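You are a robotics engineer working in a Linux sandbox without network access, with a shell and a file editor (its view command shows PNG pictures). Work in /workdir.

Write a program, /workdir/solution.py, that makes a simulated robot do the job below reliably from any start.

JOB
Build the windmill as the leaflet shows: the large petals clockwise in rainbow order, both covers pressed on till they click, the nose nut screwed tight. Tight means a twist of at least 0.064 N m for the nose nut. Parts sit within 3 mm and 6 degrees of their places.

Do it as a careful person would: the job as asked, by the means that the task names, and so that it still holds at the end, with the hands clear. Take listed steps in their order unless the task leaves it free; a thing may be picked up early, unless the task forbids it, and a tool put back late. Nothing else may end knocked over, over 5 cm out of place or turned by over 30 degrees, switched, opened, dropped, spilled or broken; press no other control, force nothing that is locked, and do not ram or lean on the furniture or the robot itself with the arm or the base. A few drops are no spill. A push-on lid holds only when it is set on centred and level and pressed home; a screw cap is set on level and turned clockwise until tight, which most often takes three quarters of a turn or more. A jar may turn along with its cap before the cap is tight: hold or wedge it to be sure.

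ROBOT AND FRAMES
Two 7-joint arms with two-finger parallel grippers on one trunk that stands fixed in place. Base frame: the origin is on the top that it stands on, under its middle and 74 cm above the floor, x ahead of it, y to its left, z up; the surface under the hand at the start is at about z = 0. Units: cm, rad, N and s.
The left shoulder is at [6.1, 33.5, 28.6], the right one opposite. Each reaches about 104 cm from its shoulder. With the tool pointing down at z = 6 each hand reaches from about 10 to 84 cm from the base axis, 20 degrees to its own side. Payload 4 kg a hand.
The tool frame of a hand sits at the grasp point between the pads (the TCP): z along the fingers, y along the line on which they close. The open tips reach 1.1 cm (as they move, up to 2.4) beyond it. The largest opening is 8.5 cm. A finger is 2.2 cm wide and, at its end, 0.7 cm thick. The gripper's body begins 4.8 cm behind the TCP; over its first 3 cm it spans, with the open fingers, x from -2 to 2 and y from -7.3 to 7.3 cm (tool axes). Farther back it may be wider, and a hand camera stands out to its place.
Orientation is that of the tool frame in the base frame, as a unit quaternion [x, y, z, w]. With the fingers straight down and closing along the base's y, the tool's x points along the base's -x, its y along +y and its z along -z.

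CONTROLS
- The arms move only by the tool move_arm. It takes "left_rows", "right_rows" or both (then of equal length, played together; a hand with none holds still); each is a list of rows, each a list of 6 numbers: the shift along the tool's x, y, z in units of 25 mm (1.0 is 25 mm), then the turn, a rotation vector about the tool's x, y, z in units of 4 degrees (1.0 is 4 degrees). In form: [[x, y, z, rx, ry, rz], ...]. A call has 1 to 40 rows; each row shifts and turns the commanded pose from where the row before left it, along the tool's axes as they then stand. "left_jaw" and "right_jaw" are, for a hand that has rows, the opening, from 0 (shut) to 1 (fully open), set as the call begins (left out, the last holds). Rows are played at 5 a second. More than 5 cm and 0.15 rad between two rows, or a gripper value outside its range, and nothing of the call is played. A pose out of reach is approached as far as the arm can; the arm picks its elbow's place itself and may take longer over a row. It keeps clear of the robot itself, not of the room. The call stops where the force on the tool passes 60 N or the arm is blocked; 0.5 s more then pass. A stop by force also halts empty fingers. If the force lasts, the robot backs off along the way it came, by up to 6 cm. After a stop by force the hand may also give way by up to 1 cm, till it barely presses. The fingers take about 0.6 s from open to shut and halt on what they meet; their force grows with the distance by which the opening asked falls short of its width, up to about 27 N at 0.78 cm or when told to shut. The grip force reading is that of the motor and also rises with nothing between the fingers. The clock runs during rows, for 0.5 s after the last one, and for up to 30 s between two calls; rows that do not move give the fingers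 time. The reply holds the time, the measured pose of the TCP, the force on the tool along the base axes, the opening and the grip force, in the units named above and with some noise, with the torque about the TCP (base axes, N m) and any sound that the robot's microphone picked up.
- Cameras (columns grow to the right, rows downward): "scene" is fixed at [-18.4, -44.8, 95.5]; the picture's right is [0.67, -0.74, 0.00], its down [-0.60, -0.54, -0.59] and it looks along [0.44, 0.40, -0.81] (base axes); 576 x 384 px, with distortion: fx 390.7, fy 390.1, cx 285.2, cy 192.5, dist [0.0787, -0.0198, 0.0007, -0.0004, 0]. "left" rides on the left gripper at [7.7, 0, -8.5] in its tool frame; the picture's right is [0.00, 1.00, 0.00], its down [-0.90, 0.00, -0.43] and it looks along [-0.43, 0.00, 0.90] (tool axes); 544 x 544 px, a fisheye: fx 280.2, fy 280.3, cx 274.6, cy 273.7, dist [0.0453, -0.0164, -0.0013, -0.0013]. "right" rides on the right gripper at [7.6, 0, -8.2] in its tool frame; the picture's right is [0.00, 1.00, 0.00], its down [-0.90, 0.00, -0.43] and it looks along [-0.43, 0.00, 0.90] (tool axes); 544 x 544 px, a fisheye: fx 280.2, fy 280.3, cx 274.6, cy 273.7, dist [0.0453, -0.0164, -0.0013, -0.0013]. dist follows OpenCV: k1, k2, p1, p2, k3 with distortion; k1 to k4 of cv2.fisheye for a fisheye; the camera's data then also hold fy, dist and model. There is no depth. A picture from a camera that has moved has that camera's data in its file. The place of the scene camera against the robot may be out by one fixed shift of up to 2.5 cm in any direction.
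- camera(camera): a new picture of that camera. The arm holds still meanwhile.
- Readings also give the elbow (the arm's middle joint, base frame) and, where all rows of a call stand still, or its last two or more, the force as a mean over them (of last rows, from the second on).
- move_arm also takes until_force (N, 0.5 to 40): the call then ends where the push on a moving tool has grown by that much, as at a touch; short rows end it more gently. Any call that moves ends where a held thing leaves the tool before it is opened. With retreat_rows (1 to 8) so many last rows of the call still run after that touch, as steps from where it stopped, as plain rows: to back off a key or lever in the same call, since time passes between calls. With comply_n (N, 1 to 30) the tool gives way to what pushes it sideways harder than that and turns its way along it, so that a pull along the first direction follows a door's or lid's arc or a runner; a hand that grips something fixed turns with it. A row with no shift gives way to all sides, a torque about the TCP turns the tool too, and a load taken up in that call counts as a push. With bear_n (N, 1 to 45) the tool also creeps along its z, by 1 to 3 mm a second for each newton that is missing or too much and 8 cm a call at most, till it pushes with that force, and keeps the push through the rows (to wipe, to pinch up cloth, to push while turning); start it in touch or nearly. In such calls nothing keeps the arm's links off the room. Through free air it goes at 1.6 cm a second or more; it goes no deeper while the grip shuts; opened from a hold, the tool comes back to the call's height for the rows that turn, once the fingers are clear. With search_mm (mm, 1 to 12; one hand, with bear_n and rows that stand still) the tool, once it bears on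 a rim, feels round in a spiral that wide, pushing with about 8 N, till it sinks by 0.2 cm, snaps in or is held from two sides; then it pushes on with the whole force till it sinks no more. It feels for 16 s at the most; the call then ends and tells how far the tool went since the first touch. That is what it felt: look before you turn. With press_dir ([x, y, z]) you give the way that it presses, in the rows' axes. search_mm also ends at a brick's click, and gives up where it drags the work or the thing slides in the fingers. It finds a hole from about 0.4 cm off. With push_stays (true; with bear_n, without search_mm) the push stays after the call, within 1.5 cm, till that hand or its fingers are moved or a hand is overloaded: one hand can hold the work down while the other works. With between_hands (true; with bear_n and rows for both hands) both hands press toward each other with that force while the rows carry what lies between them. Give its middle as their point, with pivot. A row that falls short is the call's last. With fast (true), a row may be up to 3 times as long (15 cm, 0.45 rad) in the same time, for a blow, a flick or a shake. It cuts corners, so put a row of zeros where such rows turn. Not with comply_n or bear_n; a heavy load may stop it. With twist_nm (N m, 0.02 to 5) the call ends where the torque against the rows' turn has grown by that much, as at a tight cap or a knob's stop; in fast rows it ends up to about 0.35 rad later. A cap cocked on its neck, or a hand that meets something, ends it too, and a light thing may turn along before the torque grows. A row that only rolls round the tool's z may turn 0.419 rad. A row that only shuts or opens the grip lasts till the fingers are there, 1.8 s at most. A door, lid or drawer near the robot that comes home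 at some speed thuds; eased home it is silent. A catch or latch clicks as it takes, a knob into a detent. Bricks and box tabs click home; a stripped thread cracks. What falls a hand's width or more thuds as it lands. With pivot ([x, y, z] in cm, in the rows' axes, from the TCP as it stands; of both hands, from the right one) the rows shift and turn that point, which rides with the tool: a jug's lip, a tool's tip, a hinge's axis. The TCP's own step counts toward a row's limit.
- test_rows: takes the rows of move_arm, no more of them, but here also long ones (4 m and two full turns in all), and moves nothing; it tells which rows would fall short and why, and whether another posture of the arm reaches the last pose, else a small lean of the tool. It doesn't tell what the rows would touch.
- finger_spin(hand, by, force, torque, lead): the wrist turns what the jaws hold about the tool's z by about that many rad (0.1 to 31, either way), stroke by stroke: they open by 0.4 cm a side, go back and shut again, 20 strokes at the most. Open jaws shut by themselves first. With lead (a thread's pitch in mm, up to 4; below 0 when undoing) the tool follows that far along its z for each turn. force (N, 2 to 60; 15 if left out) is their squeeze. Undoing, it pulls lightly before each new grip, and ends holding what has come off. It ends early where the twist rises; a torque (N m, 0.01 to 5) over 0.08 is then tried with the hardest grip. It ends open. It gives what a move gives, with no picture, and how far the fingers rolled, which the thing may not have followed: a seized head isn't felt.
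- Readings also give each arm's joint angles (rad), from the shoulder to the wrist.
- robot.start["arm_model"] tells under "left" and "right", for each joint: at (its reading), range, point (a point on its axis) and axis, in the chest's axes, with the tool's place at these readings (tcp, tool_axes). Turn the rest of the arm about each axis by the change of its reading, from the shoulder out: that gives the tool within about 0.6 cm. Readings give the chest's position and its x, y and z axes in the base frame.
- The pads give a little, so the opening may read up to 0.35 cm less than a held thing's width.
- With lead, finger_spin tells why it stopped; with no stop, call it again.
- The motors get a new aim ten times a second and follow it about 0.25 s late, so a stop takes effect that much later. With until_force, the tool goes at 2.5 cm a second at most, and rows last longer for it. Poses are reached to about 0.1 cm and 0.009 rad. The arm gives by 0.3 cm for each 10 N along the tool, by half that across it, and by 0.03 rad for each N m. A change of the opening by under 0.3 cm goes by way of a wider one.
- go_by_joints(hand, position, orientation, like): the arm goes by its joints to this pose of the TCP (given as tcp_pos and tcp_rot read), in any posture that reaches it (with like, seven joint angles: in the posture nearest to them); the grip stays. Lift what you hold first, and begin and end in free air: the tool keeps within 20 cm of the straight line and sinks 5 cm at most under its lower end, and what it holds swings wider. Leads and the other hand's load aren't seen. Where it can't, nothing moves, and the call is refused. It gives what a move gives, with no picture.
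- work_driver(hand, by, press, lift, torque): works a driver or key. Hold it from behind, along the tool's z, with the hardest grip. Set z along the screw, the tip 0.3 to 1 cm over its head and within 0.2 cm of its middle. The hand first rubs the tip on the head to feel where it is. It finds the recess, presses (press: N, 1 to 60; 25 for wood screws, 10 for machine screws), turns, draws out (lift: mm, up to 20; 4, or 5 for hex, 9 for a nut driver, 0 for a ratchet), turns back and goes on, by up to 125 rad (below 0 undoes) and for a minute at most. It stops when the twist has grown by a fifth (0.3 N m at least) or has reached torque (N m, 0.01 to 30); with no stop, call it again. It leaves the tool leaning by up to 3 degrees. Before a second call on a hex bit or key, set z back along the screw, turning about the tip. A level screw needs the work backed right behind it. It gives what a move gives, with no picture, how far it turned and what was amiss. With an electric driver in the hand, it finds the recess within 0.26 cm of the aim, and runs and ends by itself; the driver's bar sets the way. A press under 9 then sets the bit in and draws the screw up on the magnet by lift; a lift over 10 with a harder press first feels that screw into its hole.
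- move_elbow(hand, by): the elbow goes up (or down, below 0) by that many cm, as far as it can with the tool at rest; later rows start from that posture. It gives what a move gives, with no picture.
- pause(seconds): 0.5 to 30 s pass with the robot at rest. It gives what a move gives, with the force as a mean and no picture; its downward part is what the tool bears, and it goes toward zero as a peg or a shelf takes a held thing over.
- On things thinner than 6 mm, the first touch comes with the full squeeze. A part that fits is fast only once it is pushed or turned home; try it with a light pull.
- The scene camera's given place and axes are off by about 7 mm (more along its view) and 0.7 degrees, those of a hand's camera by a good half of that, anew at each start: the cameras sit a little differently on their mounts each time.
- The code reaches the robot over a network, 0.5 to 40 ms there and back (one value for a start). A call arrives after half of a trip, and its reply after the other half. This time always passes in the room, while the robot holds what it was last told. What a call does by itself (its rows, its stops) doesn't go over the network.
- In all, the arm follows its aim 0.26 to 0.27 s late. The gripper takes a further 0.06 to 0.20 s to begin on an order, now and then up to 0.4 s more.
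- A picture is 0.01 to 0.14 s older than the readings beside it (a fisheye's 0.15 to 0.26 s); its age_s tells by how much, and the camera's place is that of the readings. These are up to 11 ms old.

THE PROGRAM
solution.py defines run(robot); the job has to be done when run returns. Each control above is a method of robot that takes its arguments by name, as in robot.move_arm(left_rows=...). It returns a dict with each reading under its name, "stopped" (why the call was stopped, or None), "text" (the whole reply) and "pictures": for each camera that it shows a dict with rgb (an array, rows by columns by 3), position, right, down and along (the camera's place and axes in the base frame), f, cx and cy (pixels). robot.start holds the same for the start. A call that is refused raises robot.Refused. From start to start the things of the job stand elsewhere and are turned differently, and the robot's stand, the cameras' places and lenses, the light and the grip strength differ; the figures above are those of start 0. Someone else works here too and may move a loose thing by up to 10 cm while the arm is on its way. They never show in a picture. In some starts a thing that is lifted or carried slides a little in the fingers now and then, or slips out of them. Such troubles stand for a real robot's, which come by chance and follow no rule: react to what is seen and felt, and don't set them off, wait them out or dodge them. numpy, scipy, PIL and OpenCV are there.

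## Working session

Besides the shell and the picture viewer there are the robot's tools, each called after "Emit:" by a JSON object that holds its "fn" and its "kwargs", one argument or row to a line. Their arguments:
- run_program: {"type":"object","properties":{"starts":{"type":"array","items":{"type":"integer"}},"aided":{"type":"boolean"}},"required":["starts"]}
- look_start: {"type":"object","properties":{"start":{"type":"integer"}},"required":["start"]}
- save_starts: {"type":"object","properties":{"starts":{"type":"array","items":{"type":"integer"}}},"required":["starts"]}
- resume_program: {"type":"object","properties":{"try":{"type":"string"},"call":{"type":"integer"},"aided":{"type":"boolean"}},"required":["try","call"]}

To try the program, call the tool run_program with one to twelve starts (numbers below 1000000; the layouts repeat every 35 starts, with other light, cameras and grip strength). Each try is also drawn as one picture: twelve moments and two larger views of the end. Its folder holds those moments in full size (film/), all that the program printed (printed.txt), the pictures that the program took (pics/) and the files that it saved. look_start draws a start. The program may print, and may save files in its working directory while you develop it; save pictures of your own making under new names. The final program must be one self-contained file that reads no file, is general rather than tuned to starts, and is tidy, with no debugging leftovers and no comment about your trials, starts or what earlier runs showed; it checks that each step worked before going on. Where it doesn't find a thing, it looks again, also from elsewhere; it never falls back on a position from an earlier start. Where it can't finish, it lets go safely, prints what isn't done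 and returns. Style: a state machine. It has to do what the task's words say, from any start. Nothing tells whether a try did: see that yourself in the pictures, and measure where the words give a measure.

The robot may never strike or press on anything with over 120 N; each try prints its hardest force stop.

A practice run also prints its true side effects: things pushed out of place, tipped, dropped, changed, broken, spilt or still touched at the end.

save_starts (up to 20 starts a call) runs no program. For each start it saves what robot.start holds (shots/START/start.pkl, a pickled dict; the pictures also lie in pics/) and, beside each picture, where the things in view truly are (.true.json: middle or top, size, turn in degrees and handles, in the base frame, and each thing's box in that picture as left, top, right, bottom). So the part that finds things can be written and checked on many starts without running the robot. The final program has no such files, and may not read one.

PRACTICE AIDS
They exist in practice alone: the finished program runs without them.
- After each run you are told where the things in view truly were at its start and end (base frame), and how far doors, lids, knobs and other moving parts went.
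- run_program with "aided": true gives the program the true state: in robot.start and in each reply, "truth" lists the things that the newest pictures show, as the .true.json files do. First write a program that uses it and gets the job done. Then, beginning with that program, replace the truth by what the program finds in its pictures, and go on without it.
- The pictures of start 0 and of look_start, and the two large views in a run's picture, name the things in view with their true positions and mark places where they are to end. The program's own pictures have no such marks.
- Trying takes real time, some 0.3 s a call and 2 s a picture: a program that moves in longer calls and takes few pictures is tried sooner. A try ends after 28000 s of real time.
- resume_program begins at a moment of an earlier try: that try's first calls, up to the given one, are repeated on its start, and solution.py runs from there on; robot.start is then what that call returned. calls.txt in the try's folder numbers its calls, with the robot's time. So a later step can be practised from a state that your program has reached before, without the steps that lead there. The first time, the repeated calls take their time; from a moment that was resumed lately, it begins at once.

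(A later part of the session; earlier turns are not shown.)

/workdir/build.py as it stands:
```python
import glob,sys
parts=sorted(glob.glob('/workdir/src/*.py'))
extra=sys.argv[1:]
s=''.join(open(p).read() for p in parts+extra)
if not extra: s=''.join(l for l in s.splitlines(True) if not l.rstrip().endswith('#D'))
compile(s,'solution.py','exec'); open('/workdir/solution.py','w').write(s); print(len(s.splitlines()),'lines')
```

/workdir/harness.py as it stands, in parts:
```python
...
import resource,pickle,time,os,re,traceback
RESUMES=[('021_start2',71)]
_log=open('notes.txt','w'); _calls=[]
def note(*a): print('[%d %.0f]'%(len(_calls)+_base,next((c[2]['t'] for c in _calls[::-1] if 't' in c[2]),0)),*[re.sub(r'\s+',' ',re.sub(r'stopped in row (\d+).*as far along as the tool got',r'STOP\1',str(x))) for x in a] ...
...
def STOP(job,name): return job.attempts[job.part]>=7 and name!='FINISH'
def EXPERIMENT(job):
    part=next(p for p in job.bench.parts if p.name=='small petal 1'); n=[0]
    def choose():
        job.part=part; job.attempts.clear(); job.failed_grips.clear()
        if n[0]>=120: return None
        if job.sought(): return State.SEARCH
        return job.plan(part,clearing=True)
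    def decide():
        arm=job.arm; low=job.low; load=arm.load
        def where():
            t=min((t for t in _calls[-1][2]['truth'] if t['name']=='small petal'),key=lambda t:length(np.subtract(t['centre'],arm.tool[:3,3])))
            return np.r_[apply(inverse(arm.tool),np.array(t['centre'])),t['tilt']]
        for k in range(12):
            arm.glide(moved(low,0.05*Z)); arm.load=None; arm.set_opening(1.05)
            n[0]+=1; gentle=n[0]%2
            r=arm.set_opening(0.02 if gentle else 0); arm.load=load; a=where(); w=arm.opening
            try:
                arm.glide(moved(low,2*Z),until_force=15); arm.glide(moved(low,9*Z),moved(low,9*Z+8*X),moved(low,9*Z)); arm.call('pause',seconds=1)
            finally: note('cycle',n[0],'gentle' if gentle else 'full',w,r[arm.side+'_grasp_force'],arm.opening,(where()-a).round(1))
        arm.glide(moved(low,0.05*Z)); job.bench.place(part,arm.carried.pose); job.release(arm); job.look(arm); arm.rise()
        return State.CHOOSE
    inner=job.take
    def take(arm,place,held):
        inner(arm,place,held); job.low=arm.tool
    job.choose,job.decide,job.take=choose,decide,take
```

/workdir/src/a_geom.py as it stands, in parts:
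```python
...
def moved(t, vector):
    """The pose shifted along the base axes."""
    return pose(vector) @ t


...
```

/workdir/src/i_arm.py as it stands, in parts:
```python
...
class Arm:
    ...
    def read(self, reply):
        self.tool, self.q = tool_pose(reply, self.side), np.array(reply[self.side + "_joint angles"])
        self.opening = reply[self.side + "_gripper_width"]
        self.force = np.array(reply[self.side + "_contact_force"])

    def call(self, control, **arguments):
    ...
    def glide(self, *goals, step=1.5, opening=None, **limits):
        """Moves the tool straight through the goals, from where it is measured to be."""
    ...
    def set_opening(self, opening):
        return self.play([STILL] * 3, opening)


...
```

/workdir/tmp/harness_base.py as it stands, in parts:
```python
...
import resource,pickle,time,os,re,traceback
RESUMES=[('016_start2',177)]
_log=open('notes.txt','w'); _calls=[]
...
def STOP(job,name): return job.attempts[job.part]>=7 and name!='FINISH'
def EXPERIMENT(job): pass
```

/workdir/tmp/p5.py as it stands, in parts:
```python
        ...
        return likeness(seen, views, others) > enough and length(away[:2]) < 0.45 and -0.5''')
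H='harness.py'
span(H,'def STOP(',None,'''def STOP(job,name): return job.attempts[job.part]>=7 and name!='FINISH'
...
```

```bash
cd /workdir; grep -v "truth \[" runs/024_start2/notes.txt | cut -c1-150 | awk '!/cycle/ || NR<14 || /[ \[-]0\.[2-9].*\]$/ || /[ \[-][1-9]\..*\]$/' | head -120
```

```text
[71 0] PLAN small petal 1 clearing right cost 3.3 w 0.2 dir [ 0.09 0.87 -0.48] [ 36. -23. 1.]
[79 161] confirm 0.80 230 0.82 [ 0.03 0. -0.07 -0.02 0. 0.02]
[85 168] shut 0.14 of 0.2
[93 182] cycle 1 gentle 0.19 24.5 0.19 [-0. -0. 0.1 -1. ]
[99 193] cycle 2 full 0.15 24.8 0.15 [-0. 0. 0. 0.]
[105 205] cycle 3 gentle 0.17 25.4 0.17 [ 0. 0.1 -0. 0. ]
[111 217] cycle 4 full 0.16 24.4 0.16 [ 0.1 0.1 -0. 1. ]
[117 228] cycle 5 gentle 0.17 25.2 0.17 [-0. 0.1 0. -1. ]
[123 240] cycle 6 full 0.15 25.5 0.15 [-0. 0.1 0.1 0. ]
[129 252] cycle 7 gentle 0.15 25.5 0.15 [ 0.1 0. -0. 0. ]
[135 264] cycle 8 full 0.16 25.3 0.16 [-0.1 0. -0. 0. ]
[141 275] cycle 9 gentle 0.14 25.0 0.14 [ 0. 0. -0. 0.]
[147 287] cycle 10 full 0.16 24.9 0.16 [-0.1 -0. -0. -1. ]
[164 315] PLAN small petal 1 clearing right cost 3.0 w 0.2 dir [ 0.09 0.87 -0.48] [ 36. -23. 2.]
[171 325] confirm 0.71 232 0.72 [-0.04 -0.34 0.16 -0.03 -0.02 0.14]
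[177 332] shut 0.15 of 0.2
[185 346] cycle 13 gentle 0.18 25.4 0.18 [ 0.1 -0. 0. -1. ]
[197 370] cycle 15 gentle 0.15 25.7 0.15 [ 0.1 -0.1 -0.1 -1. ]
[221 416] cycle 19 gentle 0.16 25.3 0.16 [-0.1 -0. 0.1 -1. ]
[239 450] cycle 22 full 0.17 25.3 0.17 [-0. 0. 0. -1.]
[256 480] PLAN small petal 1 clearing right cost 3.0 w 0.2 dir [ 0.09 0.87 -0.48] [ 36. -23. 2.]
[263 488] confirm 0.47 230 0.55 [-0.08 -0.39 0.37 -0.08 -0.11 0.21]
[266 493] shut 0.14 of 0.2
[304 565] cycle 30 full 0.1 24.8 0.1 [ 0. -0. 0. 2.]
[334 623] cycle 35 gentle 0.1 24.5 0.1 [-0. -0.1 -0. 1. ]
[346 641] SEARCH
[355 660] found blue petal [ 33.386 -36.58 2.894] 0.06
[355 660] PLAN small petal 1 clearing right cost 3.5 w 0.2 dir [ 0.52 0.75 -0.41] [ 36. -22. 2.]
[362 674] confirm 0.27 278 0.43 [-0.13 0.71 -0.26 -0.11 -0.06 0.02]
[362 674] TROUBLE something is no longer where it was
[362 674] RECOVER
[364 678] SEARCH
[373 698] in seat? [0. 0. 0.]
[373 698] found small petal 1 [ 36.651 -21.832 1.385] 1.4
[373 698] PLAN small petal 1 clearing right cost 3.5 w 0.2 dir [ 0.09 0.87 -0.48] [ 37. -22. 1.]
[380 713] confirm 0.69 230 0.75 [ 0.03 0.01 -0.03 -0. -0.01 -0. ]
[383 718] shut 0.17 of 0.2
[391 732] cycle 37 gentle 0.16 25.5 0.16 [-0. -0. -0. -1.]
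[403 755] cycle 39 gentle 0.14 25.3 0.14 [ 0. 0. -0.1 -1. ]
[409 766] cycle 40 full 0.17 24.9 0.17 [-0. 0. -0. 1.]
[415 778] cycle 41 gentle 0.17 25.3 0.17 [ 0.1 0. -0. 1. ]
[421 790] cycle 42 full 0.13 25.2 0.13 [ 0. -0. -0. 1.]
[427 801] cycle 43 gentle 0.16 24.9 0.16 [-0. 0. 0. -1.]
[433 813] cycle 44 full 0.17 25.4 0.17 [ 0. 0. -0.1 1. ]
[451 848] cycle 47 gentle 0.16 25.2 0.16 [-0.1 0. -0. -1. ]
[462 864] PLAN small petal 1 clearing right cost 3.1 w 0.2 dir [ 0.09 0.87 -0.48] [ 37. -22. 1.]
[469 873] confirm 0.76 231 0.77 [-0.32 -0.03 -0.04 -0.03 0.01 0.1 ]
[475 880] shut 0.15 of 0.2
[495 917] cycle 51 gentle 0.16 25.3 0.16 [-0.1 0. -0.1 -1. ]
[501 928] cycle 52 full 0.15 24.7 0.15 [-0.1 -0. -0. -1. ]
[531 986] cycle 57 gentle 0.18 25.3 0.18 [-0.1 0. -0. 1. ]
[537 998] cycle 58 full 0.15 24.8 0.15 [-0. 0. 0.1 1. ]
[549 1022] cycle 60 full 0.2 25.1 0.2 [-0. 0. -0. 0.]
[554 1027] PLAN small petal 1 clearing right cost 3.0 w 0.2 dir [ 0.09 0.87 -0.48] [ 37. -22. 2.]
[561 1037] confirm 0.58 230 0.65 [-0.07 -0.37 0.26 -0.06 -0.09 0.19]
[565 1042] shut 0.16 of 0.2
[572 1053] ! move_arm ['stopped in row 9 (right hand): the held thing left the tool; the commanded pose is now the measured one']
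[572 1053] cycle 61 gentle 0.12 24.6 0.0 [-0.6 8.3 6.6 1. ]
[572 1053] RECOVER
[572 1053] SEARCH
[581 1073] in seat? [0. 0. 0.]
[581 1073] found small petal 1 [ 34.577 -22.878 1.451] 1.42
[581 1073] PLAN small petal 1 clearing right cost 3.5 w 0.2 dir [ 0.09 0.87 -0.48] [ 35. -23. 1.]
[588 1089] confirm 0.69 230 0.80 [ 0.05 -0.02 -0.04 -0.01 -0.01 -0. ]
[592 1094] shut 0.16 of 0.2
[617 1141] ! move_arm ['heard: thud', 'stopped in row 13 (right hand): the held thing left the tool; the commanded pose is now the measured one']
[617 1141] cycle 65 gentle 0.16 24.9 0.0 [-7.4 6.8 7.4 10. ]
[617 1141] RECOVER
[617 1141] SEARCH
[626 1162] in seat? [0. 0. 0.]
[626 1162] found small petal 1 [ 35.334 -29.005 1.552] 1.58
[626 1162] PLAN small petal 1 clearing right cost 12.7 w 1.2 dir [-0. -0.99 0.1 ] [ 35. -29. 2.]
[633 1179] confirm 0.85 339 0.85 [-0. -0.02 0.01 0.01 -0.01 0.01]
[637 1184] shut 1.18 of 1.2
[645 1198] cycle 66 full 1.18 31.7 1.18 [-0. 0. 0. 0.]
[651 1209] cycle 67 gentle 1.18 30.4 1.18 [-0. 0. 0.1 0. ]
[657 1220] cycle 68 full 1.18 29.7 1.18 [ 0. -0. 0.1 0. ]
[663 1232] cycle 69 gentle 1.18 29.7 1.18 [-0. -0.1 0. -1. ]
[669 1244] cycle 70 full 1.18 29.9 1.18 [0. 0. 0.1 0. ]
[675 1255] cycle 71 gentle 1.18 29.9 1.18 [-0.1 -0.1 0.1 0. ]
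[681 1266] cycle 72 full 1.18 30.2 1.18 [ 0. -0.1 0. 0. ]
[687 1278] cycle 73 gentle 1.18 32.1 1.18 [0. 0. 0.1 0. ]
[693 1289] cycle 74 full 1.18 30.2 1.18 [ 0. -0.1 -0. 0. ]
[699 1301] cycle 75 gentle 1.18 31.5 1.18 [-0.1 0.1 0. 0. ]
[705 1313] cycle 76 full 1.18 31.1 1.18 [ 0. -0. 0. -1.]
[711 1324] cycle 77 gentle 1.18 29.9 1.18 [ 0. 0. -0. 0.]
[716 1330] PLAN small petal 1 clearing right cost 12.2 w 1.2 dir [-0. -0.99 0.1 ] [ 35. -29. 2.]
[723 1342] confirm 0.85 343 0.87 [-0.02 0.06 -0.07 0.01 -0.01 -0.01]
[727 1347] shut 1.2 of 1.2
[735 1362] cycle 78 full 1.2 31.7 1.2 [-0.1 -0. 0.1 0. ]
[741 1374] cycle 79 gentle 1.2 32.3 1.2 [0. 0. 0.1 0. ]
[747 1385] cycle 80 full 1.2 29.6 1.2 [-0. 0. 0.1 0. ]
[753 1397] cycle 81 gentle 1.2 31.7 1.2 [-0.1 -0.1 0. 0. ]
[759 1408] cycle 82 full 1.2 31.7 1.2 [ 0. -0. 0. 0.]
[765 1419] cycle 83 gentle 1.2 30.4 1.2 [ 0.1 -0. 0. 0. ]
[771 1430] cycle 84 full 1.2 30.0 1.2 [ 0.1 -0. 0. 0. ]
[777 1442] cycle 85 gentle 1.2 30.4 1.2 [-0. -0.1 0. 0. ]
[783 1454] cycle 86 full 1.2 29.7 1.2 [0. 0. 0.1 0. ]
[789 1466] cycle 87 gentle 1.2 30.0 1.2 [-0. 0.1 0. 0. ]
[795 1478] cycle 88 full 1.2 30.0 1.2 [-0. 0. 0. 0.]
[801 1489] cycle 89 gentle 1.2 31.9 1.2 [-0. -0.1 0.1 -1. ]
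[806 1495] PLAN small petal 1 clearing right cost 12.6 w 1.2 dir [-0. -0.99 0.1 ] [ 36. -29. 2.]
[813 1507] confirm 0.85 344 0.85 [-0.02 -0.01 -0.12 0. -0. -0. ]
[819 1513] shut 1.21 of 1.2
[827 1528] cycle 90 full 1.21 30.0 1.21 [-0.1 0. -0. 0. ]
[833 1539] cycle 91 gentle 1.21 29.9 1.21 [ 0. 0.1 -0. 0. ]
[839 1550] cycle 92 full 1.21 30.0 1.21 [-0. 0.1 -0. 0. ]
[845 1562] cycle 93 gentle 1.21 30.2 1.21 [-0. 0.1 0. 0. ]
[851 1573] cycle 94 full 1.21 30.0 1.21 [-0. 0.1 0. 0. ]
[857 1584] cycle 95 gentle 1.21 30.1 1.21 [ 0.1 0. -0. 0. ]
[863 1595] cycle 96 full 1.21 31.8 1.21 [ 0. -0. 0. 0.]
[869 1606] cycle 97 gentle 1.21 32.4 1.21 [-0. 0.1 0.3 3. ]
[875 1618] cycle 98 full 1.21 29.9 1.21 [ 0. -0. 0.1 1. ]
[881 1630] cycle 99 gentle 1.21 30.0 1.21 [ 0.1 -0. 0.1 0. ]
[887 1640] cycle 100 full 1.21 32.1 1.21 [0.1 0. 0. 0. ]
[893 1652] cycle 101 gentle 1.21 32.1 1.21 [0. 0. 0. 0.]
[898 1657] PLAN small petal 1 clearing right cost 12.0 w 1.2 dir [-0. -0.99 -0.1 ] [ 36. -29. 2.]
[906 1672] confirm 0.85 369 0.89 [ 0.02 0.17 -0.1 0.01 0.01 -0. ]
[910 1677] shut 1.2 of 1.2
[918 1692] cycle 102 full 1.2 29.9 1.2 [0. 0.1 0.1 0. ]
```

```bash
cd /workdir && python3 - <<'E'
s=open('tmp/harness_base.py').read()
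s=s.replace("RESUMES=[('016_start2',177)]","RESUMES=[('021_start2',71)]")
s=s.replace("def EXPERIMENT(job): pass","""def EXPERIMENT(job):
    def decide():
        arm=job.arm; low=job.low; load=arm.load
        arm.glide(moved(low,0.05*Z)); arm.load=None
        for ask in (0.04,0.06,0.09,0.12,0.15,0.18,0.22,0.3):
            arm.set_opening(1.05)
            r=arm.set_opening(ask); r2=arm.call('pause',seconds=2)
            note('ask',ask,r['right_gripper_width'],r['right_grasp_force'],r2['right_gripper_width'],r2['right_grasp_force'])
        return None
    inner=job.take
    def take(arm,place,held):
        inner(arm,place,held); job.low=arm.tool
    job.decide,job.take=decide,take""")
open('harness.py','w').write(s)
E
python3 build.py harness.py
```

```text
2696 lines
```

Emit:
{"fn": "resume_program", "kwargs": {
  "try": "021_start2",
  "call": 71
}}

```text
start 2: the program ran to its end; ended at 221 s after 39 calls; force stops 0; side effects: mill petal small is still touched; picture: runs/025_start2/film.png
truly, at the start (base frame, cm): axle collar middle [29.9, 22.9, 0.7], turned -13.0 degrees; large hub middle [20.6, 29.6, 2.0], turned 165.0 degrees; large petal middle [23.3, -6.0, 1.2], turned -83.0 degrees; large petal middle [16.5, -61.2, 1.2], turned 9.0 degrees; large petal middle [41.9, -36.6, 2.9], turned -90.0 degrees; large petal middle [45.2, 2.6, 1.4], turned 54.0 degrees; large petal middle [33.4, -36.6, 2.9], turned -90.0 degrees; large petal middle [40.9, 22.6, 1.2], turned 108.0 degrees; small hub middle [45.0, -57.5, 2.0], turned 34.0 degrees; small petal middle [68.1, -27.2, 1.4], turned -4.0 degrees; small petal middle [36.3, -22.8, 1.4], turned -157.0 degrees; small petal middle [58.7, -22.9, 1.4], turned -17.0 degrees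; large hub cover middle [43.3, 37.0, 0.8], turned -155.0 degrees; small hub cover middle [25.7, -49.3, 0.8], turned -168.0 degrees; nose nut middle [15.0, -14.5, 0.9], turned 37.0 degrees; leaflet middle [64.4, 12.5, 13.3], turned -92.0 degrees
truly, at the end (base frame, cm): axle collar middle [34.0, -13.0, 3.3], turned 55.0 degrees; large hub middle [20.6, 29.6, 2.0], turned 165.0 degrees; large petal middle [23.3, -6.0, 1.2], turned -83.0 degrees; large petal middle [16.5, -61.2, 1.2], turned 9.0 degrees; large petal middle [41.9, -36.6, 2.9], turned -90.0 degrees; large petal middle [45.2, 2.6, 1.4], turned 54.0 degrees; large petal middle [33.4, -36.6, 2.9], turned -90.0 degrees; large petal middle [40.9, 22.6, 1.2], turned 108.0 degrees; small hub middle [45.0, -57.5, 2.0], turned 34.0 degrees; small petal middle [68.1, -27.2, 1.4], turned -4.0 degrees; small petal middle [36.3, -22.7, 1.4], turned -158.0 degrees; small petal middle [58.7, -22.9, 1.4], turned -17.0 degrees; large hub cover middle [43.3, 37.0, 0.8], turned -155.0 degrees; small hub cover middle [25.7, -49.3, 0.8], turned -168.0 degrees; nose nut middle [15.0, -14.5, 0.9], turned 37.0 degrees; windmill stick middle [47.1, -13.0, 8.0], turned -90.0 degrees
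```

```bash
cd /workdir; cat runs/025_start2/notes.txt | cut -c1-150; cat src/j_plan.py
```

```text
[71 0] PLAN small petal 1 clearing right cost 3.3 w 0.2 dir [ 0.09 0.87 -0.48] [ 36. -23. 1.]
[79 168] confirm 0.77 230 0.79 [ 0.05 -0.07 -0.03 -0.01 0. 0.02]
[83 173] shut 0.16 of 0.2
[89 183] ask 0.04 0.13 25.5 0.13 25.6
[92 189] ask 0.06 0.16 25.5 0.16 25.5
[95 194] ask 0.09 0.18 25.3 0.18 25.2
[98 200] ask 0.12 0.17 25.0 0.17 25.2
[101 205] ask 0.15 0.15 24.9 0.15 25.6
[104 210] ask 0.18 0.21 0.1 0.21 0.1
[107 216] ask 0.22 0.2 0.0 0.2 0.0
[110 221] ask 0.3 0.18 0.0 0.18 0.0
[110 221] real 65 cpu 13 MB 207


# ----------------------------------------------------------------------------------------------
# Grips and plans
# ----------------------------------------------------------------------------------------------

PAD = 1.1
PLAY, RELEASE = 0.9, 0.6
BLADE_GRIP, RETREAT = 0.2, 7
PASSING_COST, RESTING_COST, AS_HELD_COST = 12, 18, 14


@dataclass(eq=False)
class Grip:
    """pose: the tool in the part's frame. fitting: the part can be built in with this grip."""

    pose: np.ndarray
    width: float
    cost: float
    fitting: bool

    @property
    def opening(self):
        return min(self.width + PLAY, FULL_OPENING)


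def pinch(frame, width, lean, cost, fitting):
    """A grip across the frame's y, from its z, with the pads' lowest corners level with its origin.

    With a lean above zero the hand leans toward x, and its camera rides on top."""
    side = 1 if lean >= 0 else -1
    inset = max(PAD - 1.2 * abs(lean), 0.3)
    tool = frame @ shift(side * inset) @ turn(Y * lean) @ DOWN @ shift(side * PAD, 0, -finger_reach(width))
    return Grip(tool, width, cost, fitting)


def edge_pinches(outline, width, depth, cost):
    """Grips on a sheet, from all round its edge."""
    normal = ring_normal(outline)
    for before, point, after in list(zip(np.roll(outline, 2, 0), outline, np.roll(outline, -2, 0)))[::3]:
        out = unit(np.cross(after - before, normal))
        for side in (normal, -normal):
            yield pinch(pose(point - depth * out, np.array([np.cross(side, out), side, out]).T), width, 0, cost, False)


def face_pinches(petal, frame, width, span, height):
    """Grips on two faces of a petal's head or peg, from all round, as deep as the blade, table and socket allow."""
    points = apply(inverse(frame), np.r_[petal.shape.cloud, petal.shape.points])
    neck = 0.16 * (petal.shape is LARGE_PETAL) * (points[:, 0] > span / 2 + 0.02)
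    blade = points[(np.abs(points[:, 1]) > width / 2 + 0.04 - neck) & (np.abs(points[:, 1]) < width / 2 + 1.8)]
    face = box(np.linspace(-span / 2, span / 2, 15), [0], np.linspace(0, height, 15))
    offsets = np.arange(-1.5, 1.51, 0.05)

    def clearing(plane, aside, margin):
        """How far back the fingertips stay to clear a plane, given as the row that yields heights above it."""
        return (margin - plane[3] - offsets * plane[0] + PAD * abs(plane[0]) + aside * abs(plane[1])) / plane[2]

    for lean in np.radians(np.arange(-180, 180, 12)):
        axes, fitting = turn(Y * lean), height > 0 and abs(lean) < rad(62)
        table = (petal.pose @ frame @ axes)[2]
        (u, _, v), (face_u, _, face_v) = apply(axes.T, blade).T, apply(axes.T, face).T
        tips = np.maximum(np.where(np.abs(u - offsets[:, None]) < PAD + 0.15, v + 0.18, -9).max(1), face_v.min() + 0.35)
        if fitting:
            tips = np.maximum(tips, clearing(axes[2], 0, 0.3))
        if table[2] > 0.3:
            tips = np.maximum(tips, clearing(table, (width + PLAY) / 2 + 0.7, 0.15))
        depths = np.where(np.abs(face_u - offsets[:, None]) < PAD, face_v - tips[:, None], 0)
        contact = (depths > 0).mean(1)
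        k = np.argmax(contact - 0.04 * np.abs(offsets - face_u.mean()))
        cost = 5 * max(0.7 - contact[k], 0) + 15 * max(0.55 - depths[k].max(), 0) + min(abs(lean), 1)
        for side in (0, np.pi) if contact[k] > 0.12 and depths[k].max() > 0.3 else ():
            tool = frame @ axes @ shift(offsets[k], 0, tips[k] + finger_reach(width)) @ DOWN @ turn(Z * side)
            yield Grip(tool, width, cost, fitting)


def grips(part):
    shape = part.shape
    if shape.blades:
        return [*face_pinches(part, np.eye(4), HEAD_WIDTH, HEAD_LENGTH, HEAD_TOP),
                *face_pinches(part, turn(Z * np.pi / 2), HEAD_LENGTH, HEAD_WIDTH, HEAD_TOP),
                *face_pinches(part, turn(Z * np.pi / 2), 1.2, 0.78, -1.55),
                *edge_pinches(shape.blades[0], BLADE_GRIP, 2.0, 0.5)]
    width, floor = {COLLAR: (1.8, 0.22), NUT: (2.6, 0.2), LARGE_HUB: (2.2, 2.15), SMALL_HUB: (2.2, 2.15),
                    LARGE_COVER: (2.36, 0.47), SMALL_COVER: (2.36, 0.47)}[shape]
    found = [pinch(shift(z=floor), width, lean, 1.5 * abs(lean) + (lean < 0), shape is not NUT or lean == 0)
             for lean in np.radians([0, 12, 24, 33, 42, 52, 62, -35, -48, -60])]
    radius, height = shape.corners[:, 0].max(), shape.corners[:, 2].max()
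    if 2 * radius < FULL_OPENING - 0.3:
        underside = shift(z=min(height - 0.2, 1.0)) @ turn(X * np.pi)
        found += [pinch(underside, 2 * radius, lean, 1 + abs(lean), False) for lean in np.radians([0, 30, 60])]
    if radius > 2:
        found += list(edge_pinches(circle(radius, 0.15), 0.3, 1.4, 2))[:2]
    return found


def hand_gap(tool, opening, points):
    """How near the gripper comes to the points, up to 1 cm."""
    local = apply(inverse(tool), points)
    local = local[(np.abs(local - [2, 0, -11]) < [8.5, 9, 14.5]).all(1)]
    return gripper_bulk(opening).distances(local).min(initial=1.0)


def above_table(tool, opening):
    """How much lower the gripper could go before it is too near the table."""
    corners = gripper_bulk(opening).corners
    return (apply(tool, corners)[:, 2] - np.where(corners[:, 2] > -1, 0.08, 0.6)).min()


def crowding(way, opening, things):
    """How tight the gripper's way is among the things; infinite where it would touch one."""
    tools = [way[0]] + [t for a, b in zip(way, way[1:]) for t in between(a, b, 1.5, 0.1)]
    total = 0.0
    for thing in neighbours(way[0][:3, 3], things, 20):
        cloud = thing.cloud
        for tool in tools:
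            least = hand_gap(tool, opening, cloud) if tool is tools[0] else min(least, hand_gap(tool, opening, cloud))
            if least < 0.08:
                return np.inf
        total += 3 * max(0.8 - least, 0)
    return total


def suits(part, tool, grip):
    """Whether the fingers come in past the part and close on nothing but the faces meant."""
    cloud = part.cloud
    return (hand_gap(tool, grip.width + 0.2, cloud) > 0.03
            and all(hand_gap(tool @ shift(z=-back), grip.opening, cloud) > 0.08 for back in (0, 1, 2)))


@dataclass(eq=False)
class Reach:
    """A straight way in from free air. way runs from the target outward; q is the posture at its outer end."""

    cost: float
    choice: int = -1
    way: list = None
    q: np.ndarray = None


def has_room(arm, trail):
    return joint_margin(trail).min() > 0.05 and arm.clearance(trail).min() > -0.5


def way_out(arm, q, first):
    """The way from a posture, first along a vector and then up into free air, and the posture there."""
    hand = arm.hand_balls()
    way, trail = [arm.chain.forward(q)[0]], [q]
    for step in [first] + [3 * Z] * 6:
        way.append(moved(way[-1], step))
        trail = arm.chain.follow(trail[-1], way[-1])
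        if not has_room(arm, trail):
            break
        if arm.clearance(trail[-1], hand) > 0.5:
            return way, trail[-1]
    return None, None


def best_reach(arm, tools, costs, steps, hindrance, limit=np.inf):
    """The cheapest of these tool poses that the arm can get to. hindrance(way) adds to a pose's cost.

    steps(tool) gives two shifts: the first of the way out, and one that the arm must have room for as well."""
    best = Reach(limit)
    if not len(tools):
        return best
    q, strain = arm.postures(tools)
    total = strain + 0.3 * arm.effort(q) + np.asarray(costs)[:, None]
    for k in np.argsort(total.min(1)):
        if total[k].min() >= best.cost:
            break
        first, also = steps(tools[k])
        hindered = hindrance([tools[k], moved(tools[k], first)])
        for j in np.argsort(total[k])[:5]:
            if total[k, j] + hindered >= best.cost:
                break
            way, outer = way_out(arm, q[k, j], first)
            if way and has_room(arm, arm.chain.follow(q[k, j], moved(tools[k], also))):
                best = Reach(total[k, j] + hindered, k, way, outer)
    return best


def spins_of(shape):
    return SPINS[:1] if shape.blades else SPINS


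def swept(part, shifts):
    """Points that a part passes as it is shifted from one of these offsets to the next."""
    line = [p for a, b in zip(shifts, shifts[1:]) for p in np.linspace(a, b, int(length(b - a) / 0.3) + 2)]
    return (part.cloud[::4] + np.array(line)[:, None]).reshape(-1, 3)


def is_covered(part, things, start=Z):
    """Whether the windmill is in the way of lifting a part straight up."""
    above = [t for t in things if t.shape is ROTOR or t.pose[2, 3] > max(3.5, part.middle[2] + 2)]
    lifted = swept(part, [start, start + 8 * Z])
    return any(t.distances(lifted).min() < 0.15 for t in neighbours(part.middle + start, above, part.shape.radius + 6))


def first_lift(part, things):
    """The shift after which a part can go straight up: out from under the petals, if it lies there."""
    if not is_covered(part, things):
        return 0.5 * Z
    axle = next(t for t in things if t.shape is AXLE)
    out = unit((part.middle - axle.middle) * [1, 1, 0])
    for far, angle, height in itertools.product((3, 6, 10, 14), (0, 0.7, -0.7, 1.3, -1.3), (0.5, 1.2, 2.7)):
        aside = apply(turn(Z * angle), far * out) + height * Z
        if not is_covered(part, things, aside):
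            passed = swept(part, [height * Z, aside])
            if all(t.distances(passed).min() > 0.1 for t in neighbours(part.middle, things, far + part.shape.radius)):
                return aside
    return 0.5 * Z


def plan_pick(arm, part, grip, things, lift, limit):
    """The best way for an arm to take this grip on a part."""
    tools = [part.pose @ spin @ grip.pose for spin in spins_of(part.shape)]
    tools = [t for t in tools if min(above_table(t, grip.opening), above_table(t, grip.width)) > 0]

    def hindrance(way):
        if not suits(part, way[0], grip):
            return np.inf
        way_up = [moved(way[0], offset) for offset in (0 * Z, lift[2] * Z, lift, lift + 6 * Z)]
        return crowding(way, grip.opening, things) + crowding(way_up, grip.width, things) / 4

    costs = [grip.cost + 0.8 * (1 + t[2, 2]) for t in tools]
    return best_reach(arm.supposing(opening=grip.opening), tools, costs, lambda t: (backward(t, 8), lift + 3 * Z),
                      hindrance, limit)


def plan_take(arms, part, things, onward=lambda arm, limit: 0, limit=np.inf):
    """The best way to pick a part up, as (cost, arm, grip, reach). onward gives the cost of what follows."""
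    best, lift = (limit, None, None, None), first_lift(part, things)
    for grip, arm in itertools.product(sorted(grips(part), key=lambda g: (not g.fitting, g.cost)), arms):
        idle = arm.alone
        reach = plan_pick(idle, part, grip, things, lift, best[0])
        if reach.way:
            loaded = idle.supposing(load=part.at(inverse(grip.pose)), grip=grip, opening=grip.width)
            cost = reach.cost + onward(loaded, best[0] - reach.cost)
            if cost < best[0]:
                best = (cost, arm, grip, reach)
    return best


def free_pushes(part, things):
    """The shifts along the table that a part has room for, each with the spot behind it where the fingertips start."""
    offsets = (part.cloud - part.middle) * [1, 1, 0]
    for push in np.r_[circle(4, 0, 12), circle(8, 0, 12)] if lowest_point(part.shape, part.pose) < 1 else ():
        passed, ahead = swept(part, [0 * Z, push]), unit(push)
        if all(t.distances(passed).min() > -0.15 for t in neighbours(part.middle, things, part.shape.radius + 9)):
            behind = (offsets @ ahead)[length(np.cross(offsets, ahead)) < 1.8].min() - 1.9
            yield push + 1.2 * ahead, part.middle + behind * ahead


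def plan_shove(arms, part, things):
    """The best way to push a part with shut fingers to where it can be picked up, as (arm, reach, push)."""
    best = (None, Reach(np.inf), None)
    for (push, start), arm in itertools.product(free_pushes(part, things), arms):
        tips = [shift(*start[:2]) @ spin @ turn(Y * lean) @ DOWN for spin in SPINS[::2] for lean in (0, -0.35, 0.35)]
        tools = [t @ shift(z=-finger_reach(0)) for t in tips]
        tools = [moved(t, (0.08 - above_table(t, 0)) * Z) for t in tools]

        def hindrance(way):
            return crowding(way, 0, things + [part]) + crowding([way[0], moved(way[0], push)], 0, things)

        reach = best_reach(arm.alone.supposing(opening=0), tools, [3 * (1 + t[2, 2]) for t in tools],
                           lambda t: (backward(t, 8), push), hindrance, best[1].cost)
        if reach.way and arm.room.to_table_edge(part.middle + push) > part.shape.radius + 2:
            reach.cost += plan_take(arms, part.at(moved(part.pose, push)), things, limit=20)[0]
            best = min(best, (arm, reach, push), key=lambda plan: plan[1].cost)
    return best


def plan_put(arm, seats, costs, things, height, limit):
    """The best way to bring a load straight down from a height into one of the seats, and the empty hand out."""
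    width, tools = arm.grip.width, np.array(seats) @ inverse(arm.load.pose)

    def hindrance(way):
        way_back = [way[0], way[0] @ shift(z=-RETREAT)]
        return (crowding(way, width, things) + crowding(way_back, width + RELEASE, things)) / 2

    return best_reach(arm, tools, costs, lambda t: (height * Z, backward(t, 4)), hindrance, limit)


def gates_of(shape):
    """The heights above its seat at which a part may catch: a socket's mouth, the axle's tip and its shoulder."""
    if shape in HUBS:
        return [PEG_LENGTH]
    return [height - LEVELS[shape] for height in (AXLE_TOP, AXLE_SHOULDER) if height > LEVELS[shape]]


def plan_insert(arm, part, bench, limit, leeway=0.0):
    if not arm.grip.fitting:
        return Reach(limit)
    seats = [moved(seat, leeway * Z) for seat in bench.seats(part)]
    return plan_put(arm, seats, np.zeros(len(seats)), bench.others(part), max(gates_of(part.shape)[0] + 3, 6), limit)


def free_spots(part, bench, near):
    """Spots on the table with room for a part, spread over both sides of the windmill, as (cost, spot)."""
    spots = box(np.arange(14, 62, 3), bench.foot[1] + np.arange(-51, 52, 3), [1])
    room = np.min([t.distances(spots) - 4 * (t.shape in (LEAFLET, PLINTH, MAST)) for t in bench.others(part)], 0)
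    keep_off = [(bench.foot, 18)] + [(spot, 4) for spot in bench.shunned]
    room = np.min([room] + [length(spots[:, :2] - spot[:2]) - by for spot, by in keep_off], 0) - part.shape.radius
    costs = 0.08 * length(spots - near) + np.maximum(4.5 - room, 0) + 30 * np.maximum(1.5 - room, 0)
    for side in (spots[:, 1] > bench.foot[1], spots[:, 1] <= bench.foot[1]):
        left = np.where(side, costs, np.inf)
        for _ in range(4):
            best = left.argmin()
            yield costs[best], spots[best]
            left += 6 * (length(spots - spots[best]) < 9)


def resting_places(arm, spots):
    """Poses in which a load may be let go over these spots, and their costs. The last resort is as it is held."""
    shape, seats, costs = arm.load.shape, [], []
    rests = [(8 * (k > 0), rest) for k, rest in enumerate(shape.rests)] + [(AS_HELD_COST, DOWN @ arm.load.pose)]
    for awkward, rest in rests:
        rest = moved(rest, -apply(rest, shape.middle) * [1, 1, 0] - lowest_point(shape, rest) * Z)
        fall = max(-above_table(rest @ inverse(arm.load.pose), arm.grip.width + RELEASE), 0)
        for (cost, spot), spin in itertools.product(spots, SPINS[::2]) if fall < 0.3 or awkward == AS_HELD_COST else ():
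            seats.append(shift(*spot[:2], fall) @ spin @ rest)
            costs.append(cost + awkward + 4 * fall)
    return seats, np.array(costs)


def is_handy(grip, shape):
    """Whether this is the usual grip on a part that lies on the table."""
    return {LARGE_PETAL: grip.width == HEAD_WIDTH, SMALL_PETAL: grip.width == BLADE_GRIP}.get(shape, grip.fitting)


def partners(arm):
    """The fitting grips that a second hand can take on a load: (cost, grip, its pose in the first hand's frame)."""
    load, width, found = arm.load, arm.grip.width, []
    closed, opened = (gripper_bulk(w).cloud for w in (width, width + PLAY))
    for grip, spin in itertools.product(grips(load.at(shift(z=20))), spins_of(load.shape)[::3]):
        tool = load.pose @ spin @ grip.pose
        if grip.fitting and tool[2, 2] < 0.1 and grip.cost < 0.9:
            least = min([hand_gap(tool @ shift(z=-back), grip.opening, closed) for back in (0, 1.5, 3, 6)]
                        + [hand_gap(tool, grip.width, opened - back * Z) for back in (0, 1.5, 3, 6)])
            if least > 0.25 and suits(load, tool, grip):
                found.append((2 * grip.cost + 4 * (1 - least) + abs(tool[2, 2] + 0.6), grip, tool))
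    return sorted(found, key=lambda entry: entry[0])


def plan_pass(giver, tool_in_giver, grip):
    """Where two hands can meet: (the giver's posture, the taker's reach), or None."""
    taker, random = giver.other, giver.random
    theirs = backward(tool_in_giver, 1)
    side = unit(-Z - theirs) * giver.chain.sign
    up = unit(theirs - Z + 0.01 * np.cross(side, [0.6, 0.8, 0]))
    meeting = pose(giver.load.middle, np.array([np.cross(side, up), side, up]).T)
    turns = Rotation.from_euler("ZYX", random.normal(size=(500, 3)) * [0.45, 0.5, 0.2]).as_matrix()
    places = [pose(random.uniform([20, -32, 10], [58, 32, 26]), r) for r in turns]
    tools = np.array(places) @ inverse(meeting)
    ready = taker.alone.supposing(opening=grip.opening)
    q, strain = giver.postures(tools, giver.hand_balls())
    total = strain.min(1) + ready.postures(tools @ tool_in_giver, ready.hand_balls())[1].min(1)
    total += np.array([0.15 * p[2, 3] + 3 * (length(p[:2, 3] - giver.room.axle[:2]) < 20) for p in places])
    for k in np.argsort(total)[:12]:
        posture, target = q[k, strain[k].argmin()], tools[k] @ tool_in_giver
        if np.isfinite(total[k]):
            facing = ready.supposing(other=giver.supposing(q=posture))
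            reach = best_reach(facing, [target], [0], lambda t: (backward(t, 11), 0 * Z), lambda way: 0)
            if reach.way:
                there = taker.supposing(q=taker.chain.follow(reach.q, target)[-1], opening=grip.width)
                if way_out(giver.supposing(other=there, load=None), posture, backward(tools[k], 11))[0]:
                    return posture, reach
    return None
```

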